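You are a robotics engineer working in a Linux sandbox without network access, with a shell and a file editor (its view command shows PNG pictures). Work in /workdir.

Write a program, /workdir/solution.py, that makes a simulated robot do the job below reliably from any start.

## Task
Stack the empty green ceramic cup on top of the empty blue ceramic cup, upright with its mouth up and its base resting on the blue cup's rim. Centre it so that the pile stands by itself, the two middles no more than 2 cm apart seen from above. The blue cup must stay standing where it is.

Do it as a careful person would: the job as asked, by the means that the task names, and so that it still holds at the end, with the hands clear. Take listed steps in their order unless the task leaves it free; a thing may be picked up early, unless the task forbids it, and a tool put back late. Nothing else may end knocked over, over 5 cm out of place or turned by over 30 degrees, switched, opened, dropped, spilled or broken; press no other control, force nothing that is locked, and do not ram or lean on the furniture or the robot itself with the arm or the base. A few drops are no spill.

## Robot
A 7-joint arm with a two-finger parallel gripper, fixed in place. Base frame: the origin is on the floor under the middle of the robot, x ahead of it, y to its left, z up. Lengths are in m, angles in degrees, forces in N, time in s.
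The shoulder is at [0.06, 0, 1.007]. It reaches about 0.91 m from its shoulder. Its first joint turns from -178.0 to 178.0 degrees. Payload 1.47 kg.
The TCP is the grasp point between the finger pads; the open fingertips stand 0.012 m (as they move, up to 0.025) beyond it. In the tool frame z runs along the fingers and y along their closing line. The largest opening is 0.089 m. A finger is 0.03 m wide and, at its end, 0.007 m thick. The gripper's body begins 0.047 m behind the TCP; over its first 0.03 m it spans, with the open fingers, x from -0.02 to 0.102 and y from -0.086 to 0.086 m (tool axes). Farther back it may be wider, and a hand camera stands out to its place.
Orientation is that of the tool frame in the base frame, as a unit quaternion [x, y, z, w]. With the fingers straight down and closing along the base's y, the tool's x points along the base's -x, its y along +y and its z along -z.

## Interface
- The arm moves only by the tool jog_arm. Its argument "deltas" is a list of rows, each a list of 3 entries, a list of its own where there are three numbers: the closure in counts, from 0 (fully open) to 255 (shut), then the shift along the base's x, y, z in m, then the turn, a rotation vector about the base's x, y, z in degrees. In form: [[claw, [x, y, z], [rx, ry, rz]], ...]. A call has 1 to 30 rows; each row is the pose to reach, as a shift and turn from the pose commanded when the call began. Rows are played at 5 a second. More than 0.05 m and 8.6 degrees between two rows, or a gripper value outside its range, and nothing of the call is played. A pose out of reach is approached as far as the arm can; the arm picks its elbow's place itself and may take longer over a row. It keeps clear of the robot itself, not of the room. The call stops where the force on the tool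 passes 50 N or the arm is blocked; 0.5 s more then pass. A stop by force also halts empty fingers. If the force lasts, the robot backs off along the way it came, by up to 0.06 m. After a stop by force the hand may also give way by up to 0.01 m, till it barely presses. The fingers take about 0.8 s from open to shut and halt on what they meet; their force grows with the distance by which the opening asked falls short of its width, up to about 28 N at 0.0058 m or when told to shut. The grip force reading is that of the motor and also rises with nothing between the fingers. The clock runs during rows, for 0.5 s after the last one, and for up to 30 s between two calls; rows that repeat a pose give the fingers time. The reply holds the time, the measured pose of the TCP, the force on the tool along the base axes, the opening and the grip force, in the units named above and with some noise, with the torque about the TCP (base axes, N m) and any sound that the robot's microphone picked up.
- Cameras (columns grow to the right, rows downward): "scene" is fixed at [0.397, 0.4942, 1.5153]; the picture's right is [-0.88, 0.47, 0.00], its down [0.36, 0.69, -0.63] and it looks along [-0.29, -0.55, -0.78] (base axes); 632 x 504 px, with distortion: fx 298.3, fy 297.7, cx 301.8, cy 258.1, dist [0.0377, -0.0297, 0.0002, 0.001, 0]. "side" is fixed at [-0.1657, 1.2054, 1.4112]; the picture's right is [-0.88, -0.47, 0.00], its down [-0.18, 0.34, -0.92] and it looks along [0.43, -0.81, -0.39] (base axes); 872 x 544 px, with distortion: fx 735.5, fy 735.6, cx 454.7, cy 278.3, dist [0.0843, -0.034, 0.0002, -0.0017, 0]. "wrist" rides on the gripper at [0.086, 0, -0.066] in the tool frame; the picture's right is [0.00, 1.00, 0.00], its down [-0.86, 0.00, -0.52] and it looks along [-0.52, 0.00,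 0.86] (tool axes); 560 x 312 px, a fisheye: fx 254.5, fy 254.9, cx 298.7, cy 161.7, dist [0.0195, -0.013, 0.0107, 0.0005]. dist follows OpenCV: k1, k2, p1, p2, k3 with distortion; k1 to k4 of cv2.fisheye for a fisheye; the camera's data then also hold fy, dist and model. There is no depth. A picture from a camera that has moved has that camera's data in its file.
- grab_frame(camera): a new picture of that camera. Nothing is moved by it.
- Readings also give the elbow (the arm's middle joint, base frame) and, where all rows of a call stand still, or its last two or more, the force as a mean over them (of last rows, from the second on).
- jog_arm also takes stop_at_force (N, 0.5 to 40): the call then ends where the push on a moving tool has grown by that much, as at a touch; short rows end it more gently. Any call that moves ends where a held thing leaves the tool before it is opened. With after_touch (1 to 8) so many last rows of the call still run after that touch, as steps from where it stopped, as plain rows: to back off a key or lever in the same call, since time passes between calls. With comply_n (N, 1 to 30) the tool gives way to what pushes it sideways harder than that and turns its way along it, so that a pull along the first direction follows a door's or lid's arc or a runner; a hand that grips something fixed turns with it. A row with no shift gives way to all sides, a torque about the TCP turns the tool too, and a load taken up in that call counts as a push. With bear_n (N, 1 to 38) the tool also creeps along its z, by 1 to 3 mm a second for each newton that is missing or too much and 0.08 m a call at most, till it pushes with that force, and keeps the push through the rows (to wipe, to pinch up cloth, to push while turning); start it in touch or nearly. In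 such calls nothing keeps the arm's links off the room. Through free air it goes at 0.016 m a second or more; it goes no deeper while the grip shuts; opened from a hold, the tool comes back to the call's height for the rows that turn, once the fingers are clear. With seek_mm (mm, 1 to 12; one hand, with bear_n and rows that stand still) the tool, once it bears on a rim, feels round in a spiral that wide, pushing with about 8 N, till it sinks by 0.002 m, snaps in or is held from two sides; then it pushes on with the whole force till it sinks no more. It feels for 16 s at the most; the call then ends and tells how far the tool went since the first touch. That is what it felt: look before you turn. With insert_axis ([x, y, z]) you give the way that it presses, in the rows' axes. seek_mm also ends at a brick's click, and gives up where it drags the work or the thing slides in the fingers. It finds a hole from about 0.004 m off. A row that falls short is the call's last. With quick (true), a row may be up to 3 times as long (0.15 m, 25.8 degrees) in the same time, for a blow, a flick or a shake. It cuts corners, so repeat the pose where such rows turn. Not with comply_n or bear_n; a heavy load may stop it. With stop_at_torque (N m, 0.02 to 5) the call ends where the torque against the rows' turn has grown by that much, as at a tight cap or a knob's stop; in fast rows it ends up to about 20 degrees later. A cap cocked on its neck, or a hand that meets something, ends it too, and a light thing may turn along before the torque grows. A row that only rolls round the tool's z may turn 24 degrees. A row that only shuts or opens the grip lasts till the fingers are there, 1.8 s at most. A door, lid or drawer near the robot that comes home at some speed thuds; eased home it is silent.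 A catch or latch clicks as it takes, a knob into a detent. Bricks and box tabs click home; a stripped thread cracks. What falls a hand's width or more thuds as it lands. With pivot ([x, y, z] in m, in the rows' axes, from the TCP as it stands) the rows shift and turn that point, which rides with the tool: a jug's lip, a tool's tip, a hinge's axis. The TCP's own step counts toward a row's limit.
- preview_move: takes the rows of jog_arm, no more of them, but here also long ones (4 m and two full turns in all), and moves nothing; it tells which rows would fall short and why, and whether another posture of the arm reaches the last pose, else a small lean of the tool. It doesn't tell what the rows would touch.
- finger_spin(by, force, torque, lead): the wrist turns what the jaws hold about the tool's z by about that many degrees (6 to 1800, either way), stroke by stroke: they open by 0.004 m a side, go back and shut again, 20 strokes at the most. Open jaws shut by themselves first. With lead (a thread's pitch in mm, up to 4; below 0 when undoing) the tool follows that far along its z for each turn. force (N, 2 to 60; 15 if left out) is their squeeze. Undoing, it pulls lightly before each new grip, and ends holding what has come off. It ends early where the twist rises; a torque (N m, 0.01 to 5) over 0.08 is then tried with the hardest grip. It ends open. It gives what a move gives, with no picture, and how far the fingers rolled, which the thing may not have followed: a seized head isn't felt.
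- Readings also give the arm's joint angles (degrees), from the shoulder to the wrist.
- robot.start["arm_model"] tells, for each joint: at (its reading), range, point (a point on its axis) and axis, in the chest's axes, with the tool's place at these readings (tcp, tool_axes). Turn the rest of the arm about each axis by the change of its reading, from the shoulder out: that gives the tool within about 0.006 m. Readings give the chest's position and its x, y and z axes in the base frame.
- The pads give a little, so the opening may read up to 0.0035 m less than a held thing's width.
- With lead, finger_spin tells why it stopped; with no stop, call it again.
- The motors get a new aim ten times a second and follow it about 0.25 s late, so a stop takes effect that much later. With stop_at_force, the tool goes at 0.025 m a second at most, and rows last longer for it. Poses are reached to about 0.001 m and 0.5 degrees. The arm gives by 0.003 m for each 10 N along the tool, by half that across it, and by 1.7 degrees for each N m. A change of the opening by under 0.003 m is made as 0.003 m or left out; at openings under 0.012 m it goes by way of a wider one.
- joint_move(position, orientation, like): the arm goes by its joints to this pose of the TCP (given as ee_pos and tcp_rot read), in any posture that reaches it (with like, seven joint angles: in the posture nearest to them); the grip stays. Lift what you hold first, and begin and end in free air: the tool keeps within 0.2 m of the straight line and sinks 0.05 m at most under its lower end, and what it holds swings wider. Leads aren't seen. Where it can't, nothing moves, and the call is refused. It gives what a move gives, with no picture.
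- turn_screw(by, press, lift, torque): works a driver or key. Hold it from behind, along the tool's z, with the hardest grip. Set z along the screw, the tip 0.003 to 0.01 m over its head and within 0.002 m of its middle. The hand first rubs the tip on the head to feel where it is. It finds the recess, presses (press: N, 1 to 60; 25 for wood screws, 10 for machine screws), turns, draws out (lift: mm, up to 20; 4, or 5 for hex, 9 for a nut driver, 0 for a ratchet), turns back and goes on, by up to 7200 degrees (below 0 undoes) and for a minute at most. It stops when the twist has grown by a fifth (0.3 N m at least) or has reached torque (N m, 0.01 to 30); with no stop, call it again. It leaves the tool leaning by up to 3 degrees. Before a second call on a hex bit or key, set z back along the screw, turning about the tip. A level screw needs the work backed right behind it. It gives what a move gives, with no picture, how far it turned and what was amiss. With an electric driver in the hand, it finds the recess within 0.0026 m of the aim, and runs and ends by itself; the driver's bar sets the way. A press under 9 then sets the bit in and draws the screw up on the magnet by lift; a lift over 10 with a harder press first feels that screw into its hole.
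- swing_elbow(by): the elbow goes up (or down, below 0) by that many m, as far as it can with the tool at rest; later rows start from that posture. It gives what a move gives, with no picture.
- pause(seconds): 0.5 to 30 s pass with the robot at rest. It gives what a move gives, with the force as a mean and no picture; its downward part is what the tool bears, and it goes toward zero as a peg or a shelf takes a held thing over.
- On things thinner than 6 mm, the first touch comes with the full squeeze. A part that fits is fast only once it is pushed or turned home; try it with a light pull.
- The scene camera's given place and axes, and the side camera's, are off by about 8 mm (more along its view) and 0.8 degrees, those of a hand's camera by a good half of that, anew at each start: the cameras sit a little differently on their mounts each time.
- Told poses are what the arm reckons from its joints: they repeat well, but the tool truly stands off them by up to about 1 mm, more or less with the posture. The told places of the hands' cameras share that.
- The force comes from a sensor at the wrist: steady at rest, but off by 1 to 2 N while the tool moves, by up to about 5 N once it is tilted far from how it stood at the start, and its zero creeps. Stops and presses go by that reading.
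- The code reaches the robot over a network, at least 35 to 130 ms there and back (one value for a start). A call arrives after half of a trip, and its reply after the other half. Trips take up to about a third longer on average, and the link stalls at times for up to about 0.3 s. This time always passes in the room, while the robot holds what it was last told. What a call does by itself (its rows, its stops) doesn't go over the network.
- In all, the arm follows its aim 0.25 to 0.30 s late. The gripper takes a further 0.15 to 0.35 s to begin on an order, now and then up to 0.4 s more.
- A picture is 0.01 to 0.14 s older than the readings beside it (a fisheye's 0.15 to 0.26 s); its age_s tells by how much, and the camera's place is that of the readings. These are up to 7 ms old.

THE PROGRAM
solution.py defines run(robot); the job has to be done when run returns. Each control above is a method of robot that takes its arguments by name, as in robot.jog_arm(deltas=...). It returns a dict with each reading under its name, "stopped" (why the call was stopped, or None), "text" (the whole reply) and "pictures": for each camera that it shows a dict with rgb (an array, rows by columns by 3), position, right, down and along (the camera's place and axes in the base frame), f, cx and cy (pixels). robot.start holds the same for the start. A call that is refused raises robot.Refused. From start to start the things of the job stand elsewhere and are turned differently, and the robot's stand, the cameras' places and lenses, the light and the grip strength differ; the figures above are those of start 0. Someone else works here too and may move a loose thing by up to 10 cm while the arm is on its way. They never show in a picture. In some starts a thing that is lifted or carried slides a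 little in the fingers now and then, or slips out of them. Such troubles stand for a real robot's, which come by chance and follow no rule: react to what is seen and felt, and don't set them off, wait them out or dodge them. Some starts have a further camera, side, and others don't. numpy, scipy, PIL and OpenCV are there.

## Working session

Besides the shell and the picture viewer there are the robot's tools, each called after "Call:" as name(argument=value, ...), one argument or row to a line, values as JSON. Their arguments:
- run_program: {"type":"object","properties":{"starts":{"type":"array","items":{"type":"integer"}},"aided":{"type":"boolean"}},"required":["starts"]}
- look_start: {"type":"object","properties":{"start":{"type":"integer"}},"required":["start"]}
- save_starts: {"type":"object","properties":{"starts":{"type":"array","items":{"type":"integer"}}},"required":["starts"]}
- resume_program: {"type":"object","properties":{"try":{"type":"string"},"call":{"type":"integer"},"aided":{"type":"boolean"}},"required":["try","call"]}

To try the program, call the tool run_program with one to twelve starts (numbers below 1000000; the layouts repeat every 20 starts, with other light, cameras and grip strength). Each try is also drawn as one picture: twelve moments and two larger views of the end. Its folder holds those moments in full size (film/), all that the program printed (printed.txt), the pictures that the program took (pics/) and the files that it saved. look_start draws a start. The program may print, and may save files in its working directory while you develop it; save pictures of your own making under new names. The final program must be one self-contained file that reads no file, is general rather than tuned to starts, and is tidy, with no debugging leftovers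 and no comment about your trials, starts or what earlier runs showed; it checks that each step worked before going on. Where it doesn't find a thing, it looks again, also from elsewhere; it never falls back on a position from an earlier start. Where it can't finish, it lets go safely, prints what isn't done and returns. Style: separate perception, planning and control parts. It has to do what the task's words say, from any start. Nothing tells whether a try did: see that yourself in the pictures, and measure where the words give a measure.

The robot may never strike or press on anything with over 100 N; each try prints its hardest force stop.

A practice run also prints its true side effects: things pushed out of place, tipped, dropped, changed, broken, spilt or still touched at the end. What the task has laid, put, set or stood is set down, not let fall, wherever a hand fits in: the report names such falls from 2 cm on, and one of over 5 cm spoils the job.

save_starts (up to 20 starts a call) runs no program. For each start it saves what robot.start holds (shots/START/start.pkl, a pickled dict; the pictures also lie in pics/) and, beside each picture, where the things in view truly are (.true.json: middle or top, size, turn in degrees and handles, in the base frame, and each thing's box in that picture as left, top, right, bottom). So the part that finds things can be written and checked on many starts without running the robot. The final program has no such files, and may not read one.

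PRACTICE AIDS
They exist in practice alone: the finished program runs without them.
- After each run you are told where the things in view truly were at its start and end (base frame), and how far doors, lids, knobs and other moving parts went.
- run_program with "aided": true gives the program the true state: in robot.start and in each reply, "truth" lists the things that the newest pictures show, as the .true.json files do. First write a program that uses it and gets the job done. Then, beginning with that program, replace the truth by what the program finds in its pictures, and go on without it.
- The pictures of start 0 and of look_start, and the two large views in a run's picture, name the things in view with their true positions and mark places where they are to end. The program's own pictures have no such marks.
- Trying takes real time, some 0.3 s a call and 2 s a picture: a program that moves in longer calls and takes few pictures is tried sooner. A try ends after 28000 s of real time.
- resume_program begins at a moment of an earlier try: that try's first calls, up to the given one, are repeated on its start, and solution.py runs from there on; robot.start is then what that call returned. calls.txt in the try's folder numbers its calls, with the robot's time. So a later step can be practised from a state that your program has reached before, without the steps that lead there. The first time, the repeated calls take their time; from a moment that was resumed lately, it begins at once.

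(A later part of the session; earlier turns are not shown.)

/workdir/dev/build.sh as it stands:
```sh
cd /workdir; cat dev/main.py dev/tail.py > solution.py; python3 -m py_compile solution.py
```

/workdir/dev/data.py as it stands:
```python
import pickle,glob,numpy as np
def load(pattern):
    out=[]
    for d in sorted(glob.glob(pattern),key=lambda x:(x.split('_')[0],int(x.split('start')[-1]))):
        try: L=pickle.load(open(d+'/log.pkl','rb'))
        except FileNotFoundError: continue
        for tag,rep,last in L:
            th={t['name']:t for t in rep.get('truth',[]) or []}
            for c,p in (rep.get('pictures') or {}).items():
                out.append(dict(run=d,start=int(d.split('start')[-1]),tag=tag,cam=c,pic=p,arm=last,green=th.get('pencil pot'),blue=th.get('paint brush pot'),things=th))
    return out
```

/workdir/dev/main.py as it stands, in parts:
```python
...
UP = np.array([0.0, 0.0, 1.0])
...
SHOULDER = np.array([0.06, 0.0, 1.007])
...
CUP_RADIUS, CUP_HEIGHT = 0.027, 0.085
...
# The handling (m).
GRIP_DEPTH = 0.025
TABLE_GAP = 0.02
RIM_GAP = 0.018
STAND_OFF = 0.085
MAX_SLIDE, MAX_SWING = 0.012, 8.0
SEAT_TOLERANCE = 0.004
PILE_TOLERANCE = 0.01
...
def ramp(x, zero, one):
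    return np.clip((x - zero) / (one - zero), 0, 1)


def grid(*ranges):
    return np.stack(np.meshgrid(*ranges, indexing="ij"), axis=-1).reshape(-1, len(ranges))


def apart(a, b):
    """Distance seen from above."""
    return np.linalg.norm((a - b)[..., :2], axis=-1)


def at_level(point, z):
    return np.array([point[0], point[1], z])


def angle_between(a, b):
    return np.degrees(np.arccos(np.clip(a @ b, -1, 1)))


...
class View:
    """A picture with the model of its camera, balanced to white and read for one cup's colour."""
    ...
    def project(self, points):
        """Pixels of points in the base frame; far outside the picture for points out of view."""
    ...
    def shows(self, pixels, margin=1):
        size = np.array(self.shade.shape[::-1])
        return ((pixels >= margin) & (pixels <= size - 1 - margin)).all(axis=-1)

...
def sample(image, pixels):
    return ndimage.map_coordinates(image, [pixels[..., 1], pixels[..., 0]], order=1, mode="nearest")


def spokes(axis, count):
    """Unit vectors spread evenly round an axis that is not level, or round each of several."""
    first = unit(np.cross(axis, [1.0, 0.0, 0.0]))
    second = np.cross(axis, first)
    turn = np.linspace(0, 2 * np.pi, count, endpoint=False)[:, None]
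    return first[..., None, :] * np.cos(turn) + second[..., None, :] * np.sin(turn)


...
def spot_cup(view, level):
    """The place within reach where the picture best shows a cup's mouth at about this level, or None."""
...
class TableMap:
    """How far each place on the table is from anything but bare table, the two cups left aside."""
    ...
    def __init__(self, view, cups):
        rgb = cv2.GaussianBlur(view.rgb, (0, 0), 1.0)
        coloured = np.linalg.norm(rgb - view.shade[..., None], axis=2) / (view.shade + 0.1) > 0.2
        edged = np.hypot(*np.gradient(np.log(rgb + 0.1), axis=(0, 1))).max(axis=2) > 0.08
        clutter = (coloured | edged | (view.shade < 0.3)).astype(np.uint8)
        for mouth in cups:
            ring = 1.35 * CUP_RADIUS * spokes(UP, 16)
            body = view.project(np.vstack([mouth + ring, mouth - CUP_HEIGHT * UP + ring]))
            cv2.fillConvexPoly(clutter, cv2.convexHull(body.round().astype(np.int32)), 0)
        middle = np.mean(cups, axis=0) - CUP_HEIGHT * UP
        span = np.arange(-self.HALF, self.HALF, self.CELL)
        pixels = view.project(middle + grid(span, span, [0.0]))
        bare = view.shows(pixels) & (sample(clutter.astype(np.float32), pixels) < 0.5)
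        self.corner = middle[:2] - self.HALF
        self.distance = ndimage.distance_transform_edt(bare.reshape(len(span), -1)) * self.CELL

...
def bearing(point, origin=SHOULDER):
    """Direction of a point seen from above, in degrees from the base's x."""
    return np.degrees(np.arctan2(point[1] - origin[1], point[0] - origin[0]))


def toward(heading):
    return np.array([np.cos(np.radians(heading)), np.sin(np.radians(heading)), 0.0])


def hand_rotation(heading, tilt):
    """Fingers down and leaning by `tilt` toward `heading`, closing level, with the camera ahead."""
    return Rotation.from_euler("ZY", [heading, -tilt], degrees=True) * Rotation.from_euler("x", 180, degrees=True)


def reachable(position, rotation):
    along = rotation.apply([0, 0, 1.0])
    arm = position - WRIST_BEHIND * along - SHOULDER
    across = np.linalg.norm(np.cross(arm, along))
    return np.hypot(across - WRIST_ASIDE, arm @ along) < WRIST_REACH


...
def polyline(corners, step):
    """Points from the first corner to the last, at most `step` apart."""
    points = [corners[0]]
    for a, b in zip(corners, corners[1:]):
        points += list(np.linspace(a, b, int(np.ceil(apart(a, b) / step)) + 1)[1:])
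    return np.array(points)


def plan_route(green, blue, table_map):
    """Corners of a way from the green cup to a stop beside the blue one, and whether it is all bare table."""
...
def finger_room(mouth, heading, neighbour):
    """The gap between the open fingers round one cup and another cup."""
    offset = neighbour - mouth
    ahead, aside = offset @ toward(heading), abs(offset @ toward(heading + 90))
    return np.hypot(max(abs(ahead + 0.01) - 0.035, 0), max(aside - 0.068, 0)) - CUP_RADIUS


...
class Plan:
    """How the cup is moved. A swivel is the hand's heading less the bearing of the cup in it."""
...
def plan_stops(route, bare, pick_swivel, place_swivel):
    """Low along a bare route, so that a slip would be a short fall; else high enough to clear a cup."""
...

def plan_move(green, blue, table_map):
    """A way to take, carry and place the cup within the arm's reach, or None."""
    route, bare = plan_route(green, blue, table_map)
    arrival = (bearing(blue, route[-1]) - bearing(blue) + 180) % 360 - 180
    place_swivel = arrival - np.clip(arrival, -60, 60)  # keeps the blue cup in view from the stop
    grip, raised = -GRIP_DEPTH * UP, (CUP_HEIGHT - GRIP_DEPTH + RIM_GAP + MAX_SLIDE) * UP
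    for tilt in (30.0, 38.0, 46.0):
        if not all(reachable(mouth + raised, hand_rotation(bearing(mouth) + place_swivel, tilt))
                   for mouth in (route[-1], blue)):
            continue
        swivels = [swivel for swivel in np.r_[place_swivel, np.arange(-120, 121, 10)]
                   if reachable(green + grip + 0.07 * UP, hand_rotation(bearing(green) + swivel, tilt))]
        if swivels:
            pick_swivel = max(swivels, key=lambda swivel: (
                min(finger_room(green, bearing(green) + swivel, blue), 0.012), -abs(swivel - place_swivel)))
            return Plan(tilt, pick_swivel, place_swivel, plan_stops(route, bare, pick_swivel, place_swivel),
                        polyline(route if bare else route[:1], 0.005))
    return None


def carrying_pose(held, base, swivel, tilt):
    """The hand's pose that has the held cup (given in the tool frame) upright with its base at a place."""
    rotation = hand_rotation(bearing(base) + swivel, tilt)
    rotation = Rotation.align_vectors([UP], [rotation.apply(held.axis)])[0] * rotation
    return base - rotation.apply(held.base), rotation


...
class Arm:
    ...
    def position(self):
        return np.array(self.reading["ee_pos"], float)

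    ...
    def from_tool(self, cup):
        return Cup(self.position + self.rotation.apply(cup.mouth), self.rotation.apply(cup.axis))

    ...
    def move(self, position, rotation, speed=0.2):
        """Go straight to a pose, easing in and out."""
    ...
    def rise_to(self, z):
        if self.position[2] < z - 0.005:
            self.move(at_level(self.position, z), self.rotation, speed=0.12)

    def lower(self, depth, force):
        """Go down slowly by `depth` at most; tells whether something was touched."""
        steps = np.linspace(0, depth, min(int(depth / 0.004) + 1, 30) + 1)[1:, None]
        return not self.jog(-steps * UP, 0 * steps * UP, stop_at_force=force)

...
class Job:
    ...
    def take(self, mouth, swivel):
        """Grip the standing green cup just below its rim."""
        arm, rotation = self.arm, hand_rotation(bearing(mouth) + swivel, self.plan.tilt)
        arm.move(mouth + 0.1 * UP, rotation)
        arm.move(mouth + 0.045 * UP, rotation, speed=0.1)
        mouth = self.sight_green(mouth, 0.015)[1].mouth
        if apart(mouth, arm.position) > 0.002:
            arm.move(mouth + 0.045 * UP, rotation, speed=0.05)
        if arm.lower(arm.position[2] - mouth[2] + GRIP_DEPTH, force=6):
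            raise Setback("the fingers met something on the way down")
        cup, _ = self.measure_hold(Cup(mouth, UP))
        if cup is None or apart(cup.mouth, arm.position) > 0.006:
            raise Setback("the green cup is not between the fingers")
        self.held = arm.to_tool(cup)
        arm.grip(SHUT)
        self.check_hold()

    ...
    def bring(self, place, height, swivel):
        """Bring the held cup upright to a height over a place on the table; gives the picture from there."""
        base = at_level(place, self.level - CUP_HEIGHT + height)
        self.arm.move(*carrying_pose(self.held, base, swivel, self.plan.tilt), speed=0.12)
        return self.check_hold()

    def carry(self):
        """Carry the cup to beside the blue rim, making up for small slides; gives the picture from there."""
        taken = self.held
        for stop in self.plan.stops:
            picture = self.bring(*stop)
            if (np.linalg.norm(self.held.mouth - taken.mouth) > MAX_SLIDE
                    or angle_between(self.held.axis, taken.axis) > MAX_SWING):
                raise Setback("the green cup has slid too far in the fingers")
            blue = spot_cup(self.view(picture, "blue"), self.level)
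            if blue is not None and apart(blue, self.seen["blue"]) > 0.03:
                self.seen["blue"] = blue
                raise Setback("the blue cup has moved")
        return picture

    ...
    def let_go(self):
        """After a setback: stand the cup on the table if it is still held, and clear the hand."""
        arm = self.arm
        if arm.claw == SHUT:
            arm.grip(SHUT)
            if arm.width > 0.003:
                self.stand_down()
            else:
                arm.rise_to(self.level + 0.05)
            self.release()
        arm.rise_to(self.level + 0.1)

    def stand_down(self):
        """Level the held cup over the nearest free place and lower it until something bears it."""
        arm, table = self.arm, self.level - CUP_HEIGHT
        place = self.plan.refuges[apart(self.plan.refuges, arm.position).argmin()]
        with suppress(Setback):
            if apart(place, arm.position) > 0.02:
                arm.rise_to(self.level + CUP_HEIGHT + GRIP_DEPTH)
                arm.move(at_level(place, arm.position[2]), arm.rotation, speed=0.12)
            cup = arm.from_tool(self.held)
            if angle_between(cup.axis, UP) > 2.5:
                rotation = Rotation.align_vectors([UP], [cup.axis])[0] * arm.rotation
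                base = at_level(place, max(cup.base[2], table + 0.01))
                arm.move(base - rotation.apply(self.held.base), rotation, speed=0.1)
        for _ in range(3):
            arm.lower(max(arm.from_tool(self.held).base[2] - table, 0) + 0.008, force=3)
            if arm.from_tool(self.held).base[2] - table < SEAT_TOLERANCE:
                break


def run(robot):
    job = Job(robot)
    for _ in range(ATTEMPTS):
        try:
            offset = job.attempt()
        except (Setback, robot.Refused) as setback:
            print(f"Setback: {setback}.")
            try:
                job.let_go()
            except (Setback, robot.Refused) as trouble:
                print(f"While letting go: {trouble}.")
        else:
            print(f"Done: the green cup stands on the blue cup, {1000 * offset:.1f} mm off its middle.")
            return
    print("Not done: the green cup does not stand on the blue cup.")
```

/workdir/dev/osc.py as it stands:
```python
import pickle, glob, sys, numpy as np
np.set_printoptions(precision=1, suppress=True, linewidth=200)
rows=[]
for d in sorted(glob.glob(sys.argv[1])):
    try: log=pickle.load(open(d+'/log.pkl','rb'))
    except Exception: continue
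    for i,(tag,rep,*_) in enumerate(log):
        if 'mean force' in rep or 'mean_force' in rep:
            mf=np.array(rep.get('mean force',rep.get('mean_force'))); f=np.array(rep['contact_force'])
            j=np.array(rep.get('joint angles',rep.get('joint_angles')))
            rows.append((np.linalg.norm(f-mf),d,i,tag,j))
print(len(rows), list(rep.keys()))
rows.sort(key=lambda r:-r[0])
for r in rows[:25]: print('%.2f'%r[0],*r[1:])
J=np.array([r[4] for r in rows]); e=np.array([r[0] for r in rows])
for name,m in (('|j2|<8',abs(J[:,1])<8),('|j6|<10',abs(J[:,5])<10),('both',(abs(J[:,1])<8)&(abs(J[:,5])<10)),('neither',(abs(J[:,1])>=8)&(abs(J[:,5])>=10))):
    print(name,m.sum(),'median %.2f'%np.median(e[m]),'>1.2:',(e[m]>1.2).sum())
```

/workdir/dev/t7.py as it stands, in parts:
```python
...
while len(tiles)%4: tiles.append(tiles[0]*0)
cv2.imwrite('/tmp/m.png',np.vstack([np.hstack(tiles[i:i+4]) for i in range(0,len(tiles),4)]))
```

```bash
cd /workdir && python3 - <<'EOF'
import pickle, numpy as np
np.set_printoptions(precision=4, suppress=True, linewidth=200)
log = pickle.load(open('/workdir/runs/009_start29/log.pkl','rb'))
for i in range(21,42):
    tag,rep,last=log[i]
    if rep['call']!='grab_frame':
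        print(i,tag[-14:],rep['call'],rep['time'],rep['ee_pos'],'F',rep['contact_force'],'J',rep['joint angles'],'E',rep['elbow'])
    else: print(i,'   cam',np.array(rep['pictures']['wrist']['position']))
EOF
python3 dev/osc.py 'runs/00[789]*' | cut -c1-150 | head -32
```

```text
21 take jog_arm 35.2 [0.408, 0.2663, 0.8925] F [-0.2, 0.3, 0.0] J [32.8, -12.3, 6.0, 157.2, 6.9, 4.9, -4.9] E [0.048, -0.0022, 1.304]
22    cam [0.4414 0.2912 0.9929]
23 take jog_arm 39.7 [0.4083, 0.2661, 0.8237] F [0.3, 0.2, -0.2] J [36.9, 2.3, 0.0, 158.8, -1.7, -11.2, 1.6] E [0.1108, 0.0379, 1.2979]
24    cam [0.4415 0.2909 0.9237]
25 take jog_arm 42.2 [0.4084, 0.2661, 0.824] F [0.7, -0.3, 0.1] J [36.8, 2.2, 0.1, 158.7, -1.9, -11.1, 1.7] E [0.1108, 0.0379, 1.2979]
26    cam [0.4416 0.2909 0.9239]
27 carry/bring jog_arm 44.0 [0.4083, 0.2653, 0.8429] F [0.5, 0.0, -1.6] J [50.9, -2.3, -17.0, 158.5, -13.8, -6.5, 10.4] E [0.0959, 0.02, 1.302]
28    cam [0.4413 0.2904 0.9434]
29 carry/bring jog_arm 46.8 [0.4636, 0.2248, 0.8424] F [-0.2, 1.4, -2.1] J [25.8, 1.9, -0.3, 153.8, -16.5, -6.3, 13.4] E [0.1159, 0.0269, 1.298]
30    cam [0.5012 0.2414 0.9444]
31 d/measure_hold pause 49.5 [0.4531, 0.235, 0.8326] F [-12.1, 11.5, -14.7] J [25.5, 2.7, 1.7, 154.1, -15.8, -6.2, 13.1] E [0.1189, 0.0302, 1.2972]
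32    cam [0.5097 0.2276 0.9576]
33 d/measure_hold pause 52.3 [0.4622, 0.2286, 0.8375] F [-1.2, 4.8, -8.3] J [10.5, 2.5, 17.0, 153.8, -8.5, -5.8, 6.6] E [0.1188, 0.0269, 1.298]
34    cam [0.5019 0.2379 0.9503]
35 d/measure_hold pause 55.0 [0.4643, 0.2236, 0.8433] F [0.4, 0.3, -1.8] J [10.6, 1.7, 16.3, 154.0, -8.7, -6.0, 6.7] E [0.115, 0.025, 1.2981]
36    cam [0.5007 0.243  0.9437]
37    cam [0.5007 0.243  0.9437]
38 let_go jog_arm 56.7 [0.4642, 0.2236, 0.8433] F [0.4, 0.4, -1.8] J [10.6, 1.7, 16.3, 154.0, -8.7, -6.0, 6.7] E [0.115, 0.025, 1.2981]
39 stand_down jog_arm 58.0 [0.4617, 0.2239, 0.8436] F [0.1, 0.9, -2.0] J [9.6, 0.7, 20.7, 152.0, 7.5, 0.8, -5.9] E [0.1091, 0.027, 1.2991]
40 stand_down jog_arm 60.8 [0.4621, 0.2236, 0.8117] F [0.4, 0.7, -0.5] J [17.9, 7.1, 10.1, 152.2, -2.6, -5.6, 1.6] E [0.1401, 0.036, 1.2909]
41 release jog_arm 62.6 [0.4614, 0.2239, 0.8119] F [0.1, 0.6, -0.1] J [18.2, 7.0, 9.9, 152.3, -2.6, -5.7, 1.7] E [0.1401, 0.036, 1.2909]
441 ['stopped', 'text', 'time', 'ee_pos', 'tcp_rot', 'contact_force', 'mean force', 'moment', 'gripper_width', 'gripper_force', 'joint angles', 'elbow
20.94 runs/009_start29 31 carry/bring/check_hold/measure_hold [ 25.5   2.7   1.7 154.1 -15.8  -6.2  13.1]
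7.95 runs/009_start29 33 carry/bring/check_hold/measure_hold [ 10.5   2.5  17.  153.8  -8.5  -5.8   6.6]
2.75 runs/007_start0 50 carry/bring [ 54.5   3.8   8.5 151.9   4.6  -5.6  -4. ]
2.65 runs/007_start0 48 carry/bring [ 53.6   3.6   9.  152.    4.8  -5.6  -4.5]
1.88 runs/007_start0 49 carry/bring [ 54.8   3.6   8.5 151.8   4.5  -5.5  -3.9]
1.74 runs/008_start18 16 take [ 81.4  25.7 -15.4 117.7 -41.7  17.5  76.1]
1.53 runs/009_start29 58 carry/bring [ 18.7   6.3   4.2 147.5   7.   -3.8  -5.9]
1.15 runs/009_start33 16 take [ 63.8   9.2 -14.8 140.8 -79.7   1.1  86.2]
0.97 runs/009_start29 29 carry/bring [ 25.8   1.9  -0.3 153.8 -16.5  -6.3  13.4]
0.90 runs/007_start0 53 let_go [ 55.2   3.6   7.3 152.    4.2  -5.6  -3.7]
0.77 runs/009_start29 56 carry/bring [ 25.5   1.3   4.1 154.1   2.9  -5.3  -2.6]
0.72 runs/009_start29 27 carry/bring [ 50.9  -2.3 -17.  158.5 -13.8  -6.5  10.4]
0.69 runs/009_start33 30 inspect_pile [ 47.8 -24.2 -18.1 144.  -29.4  33.3  38.2]
0.67 runs/007_start0 71 carry/bring [ 65.8   4.4   4.  150.8 -10.7  -5.2   8.6]
0.65 runs/008_start12 16 take [ 77.2  27.  -12.5 112.9 -41.2  30.9  92.6]
0.63 runs/009_start27 38 inspect_pile [ 55.8   8.9 -28.  113.7   8.3  28.7  -5.7]
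0.61 runs/009_start29 64 carry/bring [ 18.3   0.4  -3.1 136.4   1.7  13.2  -1.7]
0.61 runs/008_start2 11 take [ 79.7  22.3  -9.6  99.3 -29.9  43.9  72.6]
0.60 runs/008_start15 38 inspect_pile [ 18.1   9.9  -2.2 111.2  -1.4  28.9   3. ]
0.60 runs/009_start29 20 take [ 32.  -20.8   6.1 153.9   5.7  16.5  -4.4]
0.57 runs/009_start29 74 withdraw [ 14.  -21.4  -4.7 135.7  -3.2  35.6   2.4]
0.57 runs/007_start0 46 carry/bring [ 66.5   4.2   5.6 151.1   1.4  -5.2  -1.2]
0.55 runs/009_start29 39 stand_down [  9.6   0.7  20.7 152.    7.5   0.8  -5.9]
0.55 runs/008_start16 36 inspect_pile [ 37.9  -4.  -21.4 126.7  -6.   27.3   7.7]
0.54 runs/007_start19 30 inspect_pile [ 63.9   9.2 -32.1 114.    9.9  28.3  -7. ]
|j2|<8 135 median 0.22 >1.2: 6
|j6|<10 109 median 0.23 >1.2: 6
both 45 median 0.29 >1.2: 6
neither 242 median 0.20 >1.2: 1
```

```bash
cd /workdir && cat > dev/kin.py <<'EOF'
import pickle, numpy as np, sys
sys.path.insert(0,'/workdir/dev')
from scipy.spatial.transform import Rotation as R
from scipy.optimize import least_squares
import main as M
S=pickle.load(open('/workdir/shots/19/start.pkl','rb')); A=S['arm_model']; C=np.array(S['chest position'])
P0=np.array(A['point']); X0=np.array(A['axis']); X0/=np.linalg.norm(X0,axis=1)[:,None]
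def fk(q):
    P=P0.copy(); X=X0.copy(); t=np.array(A['tcp'],float); T=np.array(A['tool_axes'],float)
    for i in range(7):
        r=R.from_rotvec(X[i]*np.radians(q[i]-A['at'][i])).as_matrix()
        P[i+1:]=(P[i+1:]-P[i])@r.T+P[i]; X[i+1:]=X[i+1:]@r.T; t=r@(t-P[i])+P[i]; T=T@r.T
    return t+C,R.from_matrix(T.T),P+C,X
def smin(q,L=0.3):
    t,_,P,X=fk(q); J=np.vstack([np.cross(X,t-P).T/L,X.T]); return np.linalg.svd(J,compute_uv=False)[-1]
def ik(p,rot,like,w=1e-4):
    def f(q):
        t,r,_,_=fk(q); return np.r_[(t-p)*10,(r*rot.inv()).as_rotvec(),w*(q-like)]
    return least_squares(f,like).x
EOF
cat > dev/k1.py <<'EOF'
from kin import *
import glob
np.set_printoptions(precision=1, suppress=True, linewidth=200)
rows=[]
for d in sorted(glob.glob('/workdir/runs/00[789]*')):
    for i,(tag,rep,last) in enumerate(pickle.load(open(d+'/log.pkl','rb'))):
        if 'mean force' in rep:
            e=np.linalg.norm(np.array(rep['mean force'])-rep['contact_force']); q=np.array(rep['joint angles'])
            rows.append((smin(q),e,d[-10:],i,tag[-12:],q))
rows.sort(key=lambda r:r[0])
for r in rows[:32]: print('%.3f %.2f'%r[:2],*r[2:])
s=np.array([r[0] for r in rows]); e=np.array([r[1] for r in rows])
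for a,b in ((0,.02),(.02,.04),(.04,.06),(.06,.09),(.09,.13),(.13,.2),(.2,1)):
    m=(s>=a)&(s<b); print(a,b,m.sum(),m.any() and 'mean %.2f max %.2f'%(e[m].mean(),e[m].max()))
print('least sigma over heights and elbow places, by radius (columns) and swivel (rows)')
rs=(0.40,0.44,0.48,0.52,0.56,0.60,0.64); print('   ',rs)
for sw in (0,20,30,40,50,60,75,90):
    line=[]
    for r in rs:
        v=[]
        for z in (0.82,0.86,0.92):
            for e in (-40,0,40):
                p=M.at_level(M.SHOULDER+r*M.toward(45),z); rot=M.hand_rotation(45-sw,30)
                v.append(smin(ik(p,rot,np.array([45+e,5,-e,140,-40 if sw else 0,10,50 if sw else 0.]))))
        line.append('%.3f'%min(v))
    print('%3d'%sw,*line)
EOF
cd dev && python3 k1.py
```

```text
0.014 0.26 09_start29 35 measure_hold [ 10.6   1.7  16.3 154.   -8.7  -6.    6.7]
0.014 0.09 09_start29 38 let_go [ 10.6   1.7  16.3 154.   -8.7  -6.    6.7]
0.015 0.97 09_start29 29 carry/bring [ 25.8   1.9  -0.3 153.8 -16.5  -6.3  13.4]
0.016 0.77 09_start29 56 carry/bring [ 25.5   1.3   4.1 154.1   2.9  -5.3  -2.6]
0.019 0.72 09_start29 27 carry/bring [ 50.9  -2.3 -17.  158.5 -13.8  -6.5  10.4]
0.020 7.95 09_start29 33 measure_hold [ 10.5   2.5  17.  153.8  -8.5  -5.8   6.6]
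0.021 20.94 09_start29 31 measure_hold [ 25.5   2.7   1.7 154.1 -15.8  -6.2  13.1]
0.030 0.90 007_start0 53 let_go [ 55.2   3.6   7.3 152.    4.2  -5.6  -3.7]
0.030 2.65 007_start0 48 carry/bring [ 53.6   3.6   9.  152.    4.8  -5.6  -4.5]
0.030 0.44 007_start0 73 carry/bring [ 56.1   3.9   3.9 152.   -9.1  -6.3   7.3]
0.030 1.88 007_start0 49 carry/bring [ 54.8   3.6   8.5 151.8   4.5  -5.5  -3.9]
0.032 2.75 007_start0 50 carry/bring [ 54.5   3.8   8.5 151.9   4.6  -5.6  -4. ]
0.034 0.42 007_start0 31 release [ 52.    4.   15.3 150.  -23.3  -4.1  18.5]
0.035 0.23 007_start0 30 stand_down [ 52.4   4.2  14.8 149.8 -23.7  -4.2  18.8]
0.036 0.57 007_start0 46 carry/bring [ 66.5   4.2   5.6 151.1   1.4  -5.2  -1.2]
0.036 0.67 007_start0 71 carry/bring [ 65.8   4.4   4.  150.8 -10.7  -5.2   8.6]
0.037 0.13 007_start0 27 carry/bring [ 55.9   4.9  10.7 149.6 -26.4  -4.8  21.1]
0.037 0.09 007_start0 29 let_go [ 55.9   4.9  10.7 149.6 -26.4  -4.8  21.1]
0.041 0.15 09_start29 25 take [ 36.8   2.2   0.1 158.7  -1.9 -11.1   1.7]
0.041 0.27 007_start0 75 carry/bring [ 45.1   5.1   5.5 150.1  -6.8  -5.3   5.1]
0.048 0.40 09_start29 54 take [ 27.8   5.4   1.8 154.1   1.9  -9.5  -1.3]
0.052 0.09 09_start34 18 carry/bring [ 61.7   6.8 -11.4 146.1  36.2  -2.9 -29.9]
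0.053 0.50 09_start34 16 take [ 47.3  10.9   5.1 144.7  45.1  -7.  -37.7]
0.054 0.15 007_start0 25 take [ 76.    9.1 -10.9 148.4 -34.5  -8.4  29.2]
0.055 1.53 09_start29 58 carry/bring [ 18.7   6.3   4.2 147.5   7.   -3.8  -5.9]
0.056 0.21 09_start29 60 measure_hold [ 18.7   6.4   4.1 147.4   7.   -3.9  -5.9]
0.056 0.04 09_start27 20 carry/bring [ 75.7   7.1  -4.1 146.5  23.7  -3.7 -19.5]
0.057 0.18 09_start29 41 release [ 18.2   7.    9.9 152.3  -2.6  -5.7   1.7]
0.059 0.33 09_start27 18 carry/bring [ 85.9   7.5  -5.4 146.1  20.7  -3.7 -17. ]
0.061 0.55 09_start29 39 stand_down [  9.6   0.7  20.7 152.    7.5   0.8  -5.9]
0.066 0.15 09_start27 22 carry/bring [ 70.5   8.7  -8.2 144.6  23.4  -3.5 -18.7]
0.067 0.31 007_start0 69 take [ 73.2   8.5  -3.6 150.8 -11.   -9.4   9.3]
0 0.02 5 mean 0.56 max 0.97
0.02 0.04 13 mean 3.05 max 20.94
0.04 0.06 11 mean 0.35 max 1.53
0.06 0.09 13 mean 0.29 max 1.15
0.09 0.13 26 mean 0.23 max 0.51
0.13 0.2 85 mean 0.22 max 0.61
0.2 1 288 mean 0.23 max 1.74
least sigma over heights and elbow places, by radius (columns) and swivel (rows)
    (0.4, 0.44, 0.48, 0.52, 0.56, 0.6, 0.64)
  0 0.049 0.045 0.038 0.086 0.133 0.182 0.229
 20 0.088 0.082 0.113 0.119 0.144 0.183 0.226
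 30 0.112 0.120 0.149 0.170 0.188 0.219 0.256
 40 0.144 0.164 0.181 0.215 0.239 0.264 0.294
 50 0.184 0.212 0.225 0.257 0.289 0.310 0.326
 60 0.199 0.255 0.266 0.296 0.320 0.330 0.322
 75 0.242 0.271 0.319 0.334 0.334 0.324 0.294
 90 0.258 0.317 0.345 0.337 0.326 0.297 0.246
```

```bash
cd /workdir && cat > dev/maps.py <<'EOF'
import sys, pickle, glob, numpy as np, cv2
sys.path.insert(0,'/workdir/dev')
import main as M
ims=[]
for d in sys.argv[1:]:
    log=pickle.load(open(d+'/log.pkl','rb'))
    i=[k for k,(t,r,_) in enumerate(log) if t.startswith('survey') and r.get('call')=='grab_frame'][0]
    pic=log[i][1]['pictures']['wrist']
    cups=[M.spot_cup(M.View(pic,c),0.845) for c in ('green','blue')]
    v=M.View(pic,'blue'); tm=M.TableMap(v,cups); route,bare=M.plan_route(*cups,tm)
    im=pic['rgb'][...,::-1].copy(); ov=im.copy()
    span=np.arange(tm.distance.shape[0])*tm.CELL
    pts=M.grid(span+tm.corner[0],span+tm.corner[1],[0.76]); px=v.project(pts); bad=(tm.distance.ravel()==0)&v.shows(px)
    ov[px[bad,1].round().astype(int),px[bad,0].round().astype(int)]=(0,0,255)
    for p in v.project(M.polyline(route,0.01)*[1,1,0]+[0,0,.76]): cv2.circle(ov,tuple(p.round().astype(int)),2,(0,255,0) if bare else (255,0,255),-1)
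    cv2.putText(im,d[-12:],(5,18),0,0.55,(0,0,255),2); ims.append(np.hstack([im,ov]))
cv2.imwrite('/tmp/m.png',np.vstack(ims))
EOF
python3 dev/maps.py runs/008_start12 runs/008_start16 runs/009_start33
```

```text
(no output)
```

View /tmp/m.png

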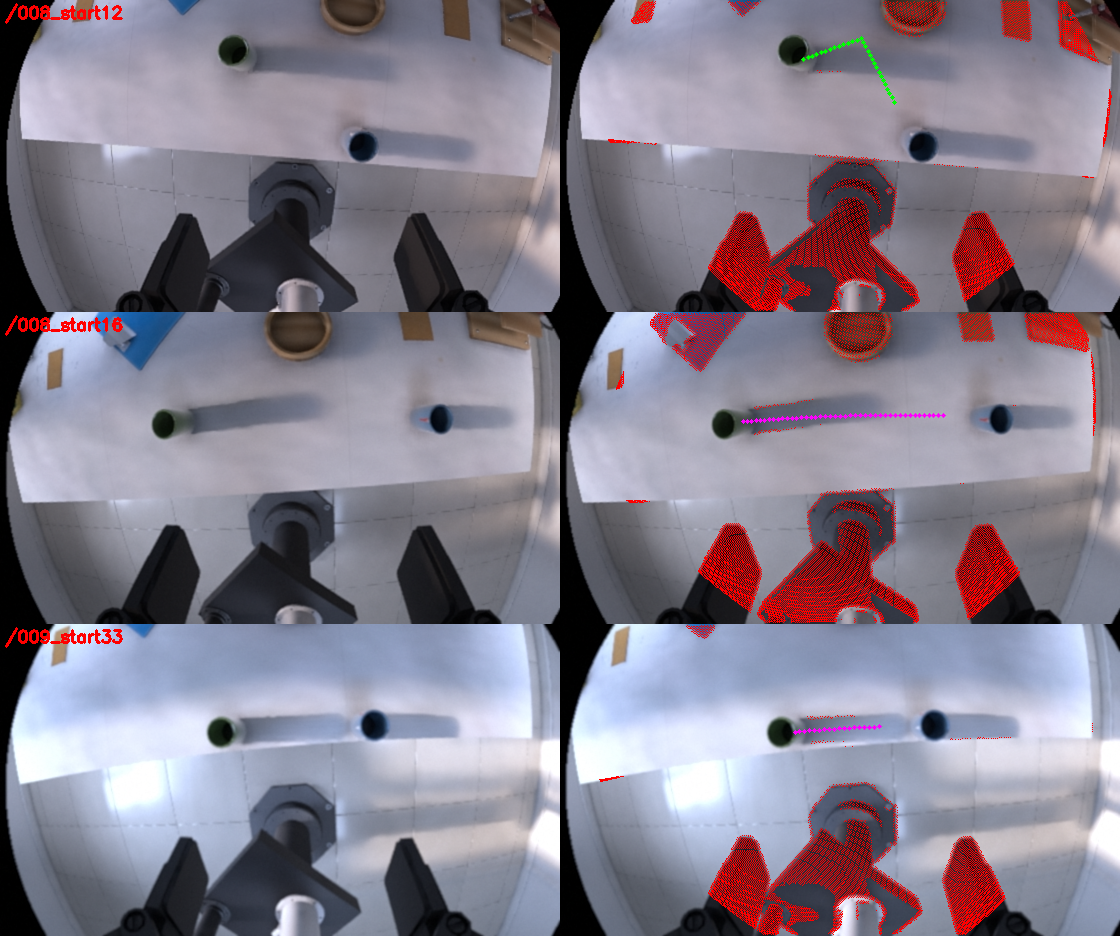

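```bash
cd /workdir && cat > dev/edge.py <<'EOF'
import sys, pickle, glob, numpy as np, cv2
sys.path.insert(0,'/workdir/dev')
import main as M
from data import load
out=[]
for r in load('/workdir/runs/00[5-9]_*'):
    if r['cam']!='wrist' or not (r['tag']=='over' or r['tag'].startswith('survey')): continue
    cups=[M.spot_cup(M.View(r['pic'],c),0.845) for c in ('green','blue')]
    if any(c is None for c in cups): print('missing',r['run'],r['tag'],cups); continue
    v=M.View(r['pic'],'blue'); rgb=cv2.GaussianBlur(v.rgb,(0,0),1.0)
    col=np.linalg.norm(rgb-v.shade[...,None],axis=2)/(v.shade+0.1)
    edg=np.hypot(*np.gradient(np.log(rgb+0.1),axis=(0,1))).max(axis=2)
    mask=np.ones(col.shape,np.uint8)
    for m in cups:
        ring=1.35*M.CUP_RADIUS*M.spokes(M.UP,16); body=v.project(np.vstack([m+ring,m-0.085*M.UP+ring]))
        cv2.fillConvexPoly(mask,cv2.convexHull(body.round().astype(np.int32)),0)
    line=M.polyline(cups,0.003)-[0,0,0.085]; pts=(line[:,None]+0.033*M.spokes(M.UP,24)).reshape(-1,3)
    px=v.project(pts); ok=v.shows(px)&(M.sample(mask.astype(float),px)>0.99); px=px[ok]
    out.append((M.sample(edg,px).max(),M.sample(col,px).max(),M.sample(v.shade,px).min(),r['run'][-12:]))
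for k in range(3):
    print(['edge','colour','shade'][k],[('%.2f'%o[k],o[3]) for o in sorted(out,key=lambda o:o[k]*(1 if k==2 else -1))[:10]])
print(len(out))
EOF
cd dev && python3 edge.py
```

```text
missing /workdir/runs/005_start9 over [None, array([0.645, 0.1  , 0.845])]
missing /workdir/runs/005_start11 over [None, array([0.695, 0.32 , 0.845])]
missing /workdir/runs/005_start13 over [None, array([0.505, 0.21 , 0.845])]
missing /workdir/runs/006_start22 over [array([0.325, 0.575, 0.845]), None]
missing /workdir/runs/006_start67 over [None, array([0.635, 0.325, 0.845])]
edge [('0.27', 's/005_start7'), ('0.13', '/008_start16'), ('0.12', '/006_start16'), ('0.12', '/009_start33'), ('0.10', '/009_start30'), ('0.10', '/008_start12'), ('0.10', '/005_start10'), ('0.08', '/006_start28'), ('0.08', '/005_start12'), ('0.07', 's/005_start8')]
colour [('0.19', 's/005_start7'), ('0.09', '/008_start16'), ('0.09', '/009_start33'), ('0.09', '/006_start16'), ('0.08', '/009_start29'), ('0.08', '/009_start29'), ('0.07', '/009_start29'), ('0.07', '/005_start12'), ('0.07', '/008_start12'), ('0.06', '/009_start30')]
shade [('0.18', 's/005_start7'), ('0.48', '/008_start16'), ('0.48', '/006_start16'), ('0.51', '/006_start19'), ('0.52', '/005_start12'), ('0.53', '/007_start19'), ('0.54', '/008_start12'), ('0.55', '/006_start28'), ('0.55', '/009_start30'), ('0.56', '/009_start33')]
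48
```

```bash
cd /workdir/dev && python3 - <<'EOF'
import sys, numpy as np, cv2
import main as M
from data import load
ims=[]
for pat in ('005_start9','005_start11','005_start13','006_start22','006_start67','005_start7'):
    r=[r for r in load('/workdir/runs/'+pat) if r['tag']=='over' and r['cam']=='wrist'][0]
    im=r['pic']['rgb'][...,::-1].copy(); cv2.putText(im,pat,(5,18),0,0.55,(0,0,255),2); ims.append(im)
cv2.imwrite('/tmp/m.png',np.vstack([np.hstack(ims[i:i+2]) for i in (0,2,4)]))
EOF
```

```text
(no output)
```

View /tmp/m.png

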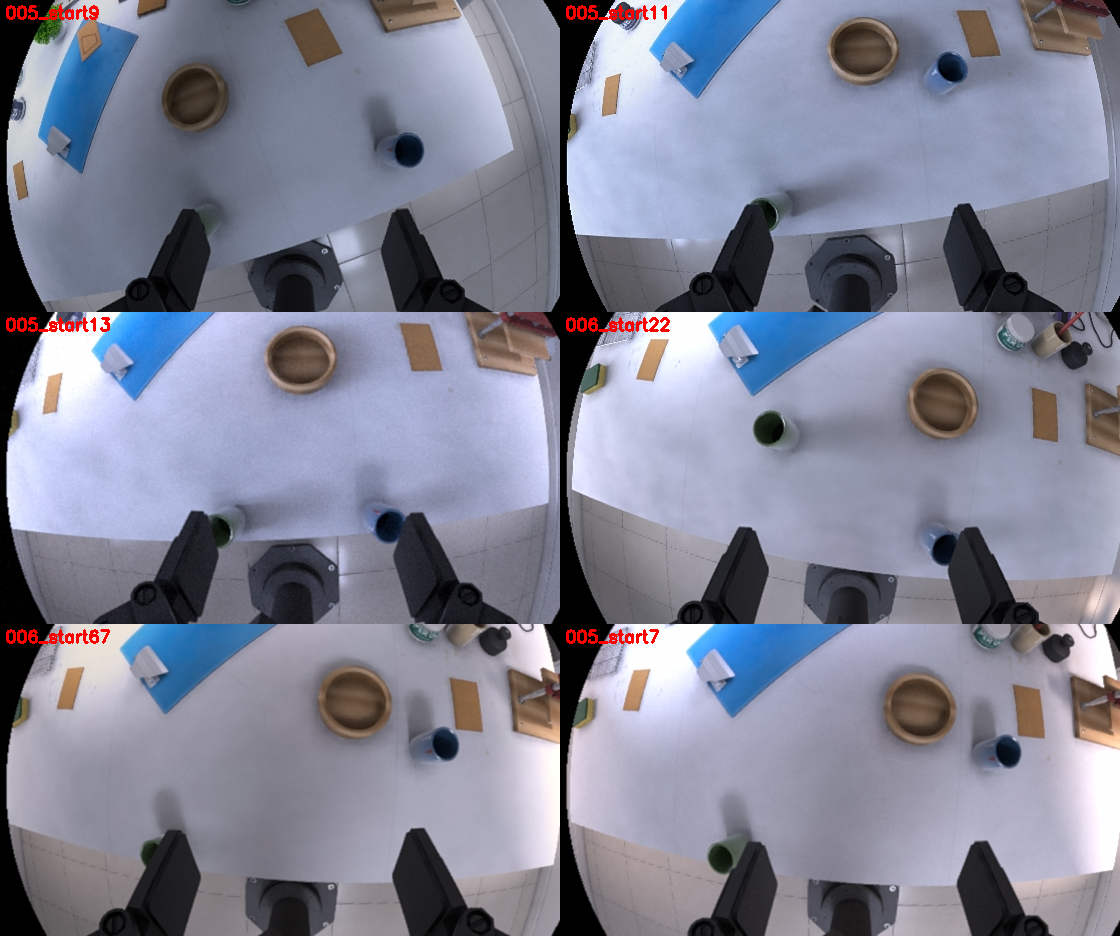

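```bash
cd /workdir && cp dev/main.py dev/main_v2.py && python3 - <<'EOF'
s = open('dev/main.py').read()

def sub(old, new):
    global s
    assert s.count(old) == 1, (s.count(old), old)
    s = s.replace(old, new)

sub('.max(axis=2) > 0.08', '.max(axis=2) > 0.18')
a = s.index('def plan_move('); b = s.index('def carrying_pose(')
s = s[:a] + '''def steady_swivel(place):
    """The least swivel at a place. Near the robot, fingers in line with the forearm make the arm singular."""
    return 45.0 * ramp(apart(place, SHOULDER), 0.7, 0.58)


def plan_move(green, blue, table_map):
    """A way to take, carry and place the cup within the arm's reach, or None."""
    route, bare = plan_route(green, blue, table_map)
    arrival = (bearing(blue, route[-1]) - bearing(blue) + 180) % 360 - 180

    def swivels(tilt, *mouths):
        return [swivel for swivel in np.copysign(np.arange(0, 126, 5), arrival)
                if all(reachable(mouth + APPROACH * UP, hand_rotation(bearing(mouth) + swivel, tilt))
                       for mouth in mouths)]

    def steadiness(swivel, *places):
        return min(abs(swivel), max(map(steady_swivel, places)))

    for tilt in (30.0, 38.0, 46.0):
        picks = swivels(tilt, green)
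        places = [swivel for swivel in swivels(tilt, route[-1], blue + CUP_HEIGHT * UP)
                  if abs(arrival - swivel) <= 60]  # keeps the blue cup in view from the last stop
        if picks and places:
            place = max(places, key=lambda swivel: (steadiness(swivel, route[-1], blue), -abs(swivel)))
            pick = max(picks, key=lambda swivel: (min(finger_room(green, bearing(green) + swivel, blue), 0.012),
                                                  steadiness(swivel, green), -abs(swivel - place)))
            return Plan(tilt, pick, place, plan_stops(route, bare, pick, place),
                        polyline(route if bare else route[:1], 0.005))
    return None


''' + s[b:]
sub('''GRIP_DEPTH = 0.025
''', '''APPROACH = 0.1
GRIP_DEPTH = 0.025
''')
sub('''        arm.move(mouth + 0.1 * UP, rotation)
''', '''        arm.move(mouth + APPROACH * UP, rotation)
''')
sub('''        arm.rise_to(self.level + 0.1)
''', '''        arm.rise_to(self.level + APPROACH)
''')
sub('''        for stop in self.plan.stops:
            picture = self.bring(*stop)
            if (np.linalg.norm(self.held.mouth - taken.mouth) > MAX_SLIDE
''', '''        for place, height, swivel in self.plan.stops:
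            picture = self.bring(place, height, swivel)
            if (np.linalg.norm(self.held.mouth - taken.mouth) > (MAX_SLIDE if height > TABLE_GAP else REGRIP_SLIDE)
''')
sub('''MAX_SLIDE, MAX_SWING = 0.012, 8.0
''', '''REGRIP_SLIDE, MAX_SLIDE, MAX_SWING = 0.01, 0.02, 8.0
''')
sub('''            if arm.width > 0.003:
                self.stand_down()
''', '''            if arm.width > 0.003:
                refuges = self.plan.refuges
                if not self.stand_down(refuges[apart(refuges, arm.position).argmin()]):
                    self.stand_down(refuges[0])
''')
a = s.index('    def stand_down(self):'); b = s.index('def run(robot):')
s = s[:a] + '''    def stand_down(self, place):
        """Level the held cup over a free place and lower it; tells whether something bears it."""
        arm, table = self.arm, self.level - CUP_HEIGHT
        with suppress(Setback):
            if apart(place, arm.position) > 0.02:
                arm.rise_to(self.level + CUP_HEIGHT + GRIP_DEPTH)
                arm.move(at_level(place, arm.position[2]), arm.rotation, speed=0.12)
            cup = arm.from_tool(self.held)
            if angle_between(cup.axis, UP) > 2.5:
                rotation = Rotation.align_vectors([UP], [cup.axis])[0] * arm.rotation
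                base = at_level(place, max(cup.base[2], table + 0.01))
                arm.move(base - rotation.apply(self.held.base), rotation, speed=0.1)
        for _ in range(3):
            touched = arm.lower(max(arm.from_tool(self.held).base[2] - table, 0) + 0.012, force=3)
            if arm.from_tool(self.held).base[2] - table < SEAT_TOLERANCE:
                break
        return touched


''' + s[b:]
open('dev/main.py', 'w').write(s)
EOF
cat > dev/k2.py <<'EOF'
from kin import *
import glob, json
class Free:
    def clearance(self,p): return np.ones(len(p))
rng=np.random.default_rng(0)
for k in range(20):
    th={}
    for f in glob.glob(f'/workdir/shots/{k}/pics/*.true.json'):
        j=json.load(open(f)); j=j if isinstance(j,list) else j.get('things',j)
        for t in j: th[t['name']]=t
    g0=np.r_[th['pencil pot']['centre'][:2],0.845]; b=np.r_[th['paint brush pot']['centre'][:2],0.845]
    line=''; worst=(9,); fails=0; tilts=set(); room=1
    for n in range(9):
        g=g0+(0.09*M.toward(45*n) if n else 0)
        if M.apart(g,b)<0.07: continue
        p=M.plan_move(g,b,Free())
        if p is None: fails+=1; continue
        tilts.add(p.tilt); room=min(room,M.finger_room(g,M.bearing(g)+p.pick_swivel,b))
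        poses=[(g,z,p.pick_swivel) for z in (0.82,0.86)]+[(pl,0.82+h,sw) for pl,h,sw in p.stops]+[(b,z,p.place_swivel) for z in (0.905,0.975)]
        v=[]
        for pl,z,sw in poses:
            br=M.bearing(pl); q=ik(M.at_level(pl,z),M.hand_rotation(br+sw,p.tilt),np.array([br,10,0,130,np.sign(sw)*40,20,-sw*1.2]))
            t=fk(q)[0]; v.append((smin(q) if np.linalg.norm(t-M.at_level(pl,z))<0.002 else -1,n,round(float(M.apart(pl,M.SHOULDER)),2),round(z,2),round(float(sw))))
        worst=min(worst,min(v))
        if n==0: line='%2d rg %.2f rb %.2f pick %4d place %4d smin %.3f'%(k,M.apart(g,M.SHOULDER),M.apart(b,M.SHOULDER),p.pick_swivel,p.place_swivel,min(v)[0])
    print(line,'| moved: %.3f'%worst[0],worst[1:],'fails',fails,tilts,'room %.3f'%room)
EOF
cd dev && python3 k2.py
```

```text
 0 rg 0.47 rb 0.59 pick  -45 place  -45 smin 0.239 | moved: 0.213 (5, 0.39, 0.82, -45) fails 0 {30.0} room 0.155
 1 rg 0.55 rb 0.62 pick  -45 place  -45 smin 0.261 | moved: 0.236 (5, 0.46, 0.82, -45) fails 0 {30.0} room 0.111
 2 rg 0.64 rb 0.47 pick  -50 place  -50 smin 0.287 | moved: 0.222 (1, 0.72, 0.86, -65) fails 0 {30.0} room 0.138
 3 rg 0.59 rb 0.51 pick  -50 place  -50 smin 0.300 | moved: 0.246 (5, 0.5, 0.82, -45) fails 0 {30.0} room 0.016
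 4 rg 0.63 rb 0.73 pick  -25 place   -5 smin 0.224 | moved: 0.205 (5, 0.58, 0.84, -28) fails 0 {30.0} room 0.266
 5 rg 0.57 rb 0.62 pick  -45 place  -45 smin 0.271 | moved: 0.240 (5, 0.48, 0.82, -45) fails 0 {30.0} room 0.050
 6 rg 0.54 rb 0.78 pick  -45 place    0 smin 0.196 | moved: 0.154 (5, 0.54, 0.84, -22) fails 0 {30.0} room 0.378
 7 rg 0.50 rb 0.65 pick  -45 place  -40 smin 0.245 | moved: 0.222 (6, 0.41, 0.82, -45) fails 0 {30.0} room 0.311
 8 rg 0.53 rb 0.58 pick  -45 place  -45 smin 0.254 | moved: 0.231 (5, 0.44, 0.82, -45) fails 0 {30.0} room 0.177
 9 rg 0.48 rb 0.59 pick  -45 place  -45 smin 0.240 | moved: 0.213 (5, 0.39, 0.82, -45) fails 0 {30.0} room 0.184
10 rg 0.57 rb 0.71 pick  -45 place  -15 smin 0.196 | moved: 0.181 (2, 0.59, 0.84, -18) fails 0 {30.0} room 0.416
11 rg 0.49 rb 0.71 pick  -45 place  -20 smin 0.214 | moved: 0.199 (4, 0.53, 0.84, -32) fails 0 {30.0} room 0.214
12 rg 0.59 rb 0.43 pick  -55 place  -55 smin 0.308 | moved: 0.245 (5, 0.45, 0.84, -45) fails 0 {30.0} room 0.085
13 rg 0.48 rb 0.49 pick  -45 place  -45 smin 0.240 | moved: 0.214 (5, 0.39, 0.82, -45) fails 0 {30.0} room 0.079
14 rg 0.49 rb 0.66 pick  -45 place  -40 smin 0.243 | moved: 0.218 (5, 0.4, 0.82, -45) fails 0 {30.0} room 0.115
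15 rg 0.63 rb 0.66 pick  -30 place  -30 smin 0.218 | moved: 0.218 (3, 0.58, 0.84, -30) fails 0 {30.0} room 0.358
16 rg 0.57 rb 0.59 pick  -45 place  -45 smin 0.269 | moved: 0.243 (5, 0.49, 0.82, -45) fails 0 {30.0} room 0.299
17 rg 0.58 rb 0.48 pick  115 place  115 smin 0.278 | moved: 0.199 (2, 0.64, 0.86, -105) fails 0 {30.0} room 0.013
18 rg 0.60 rb 0.55 pick  -45 place  -45 smin 0.280 | moved: 0.249 (5, 0.51, 0.82, -45) fails 0 {30.0} room 0.018
19 rg 0.56 rb 0.65 pick   45 place   45 smin 0.269 | moved: 0.240 (5, 0.48, 0.82, 45) fails 0 {30.0} room 0.016
```

```bash
cd /workdir && sh dev/build.sh; ls runs/005_start2 runs/006_start18 | head -30
```

```text
runs/005_start2:
calls.txt
film
film.png
log.pkl
pics
printed.txt
solution.py

runs/006_start18:
calls.txt
film
film.png
log.pkl
pics
printed.txt
solution.py
```

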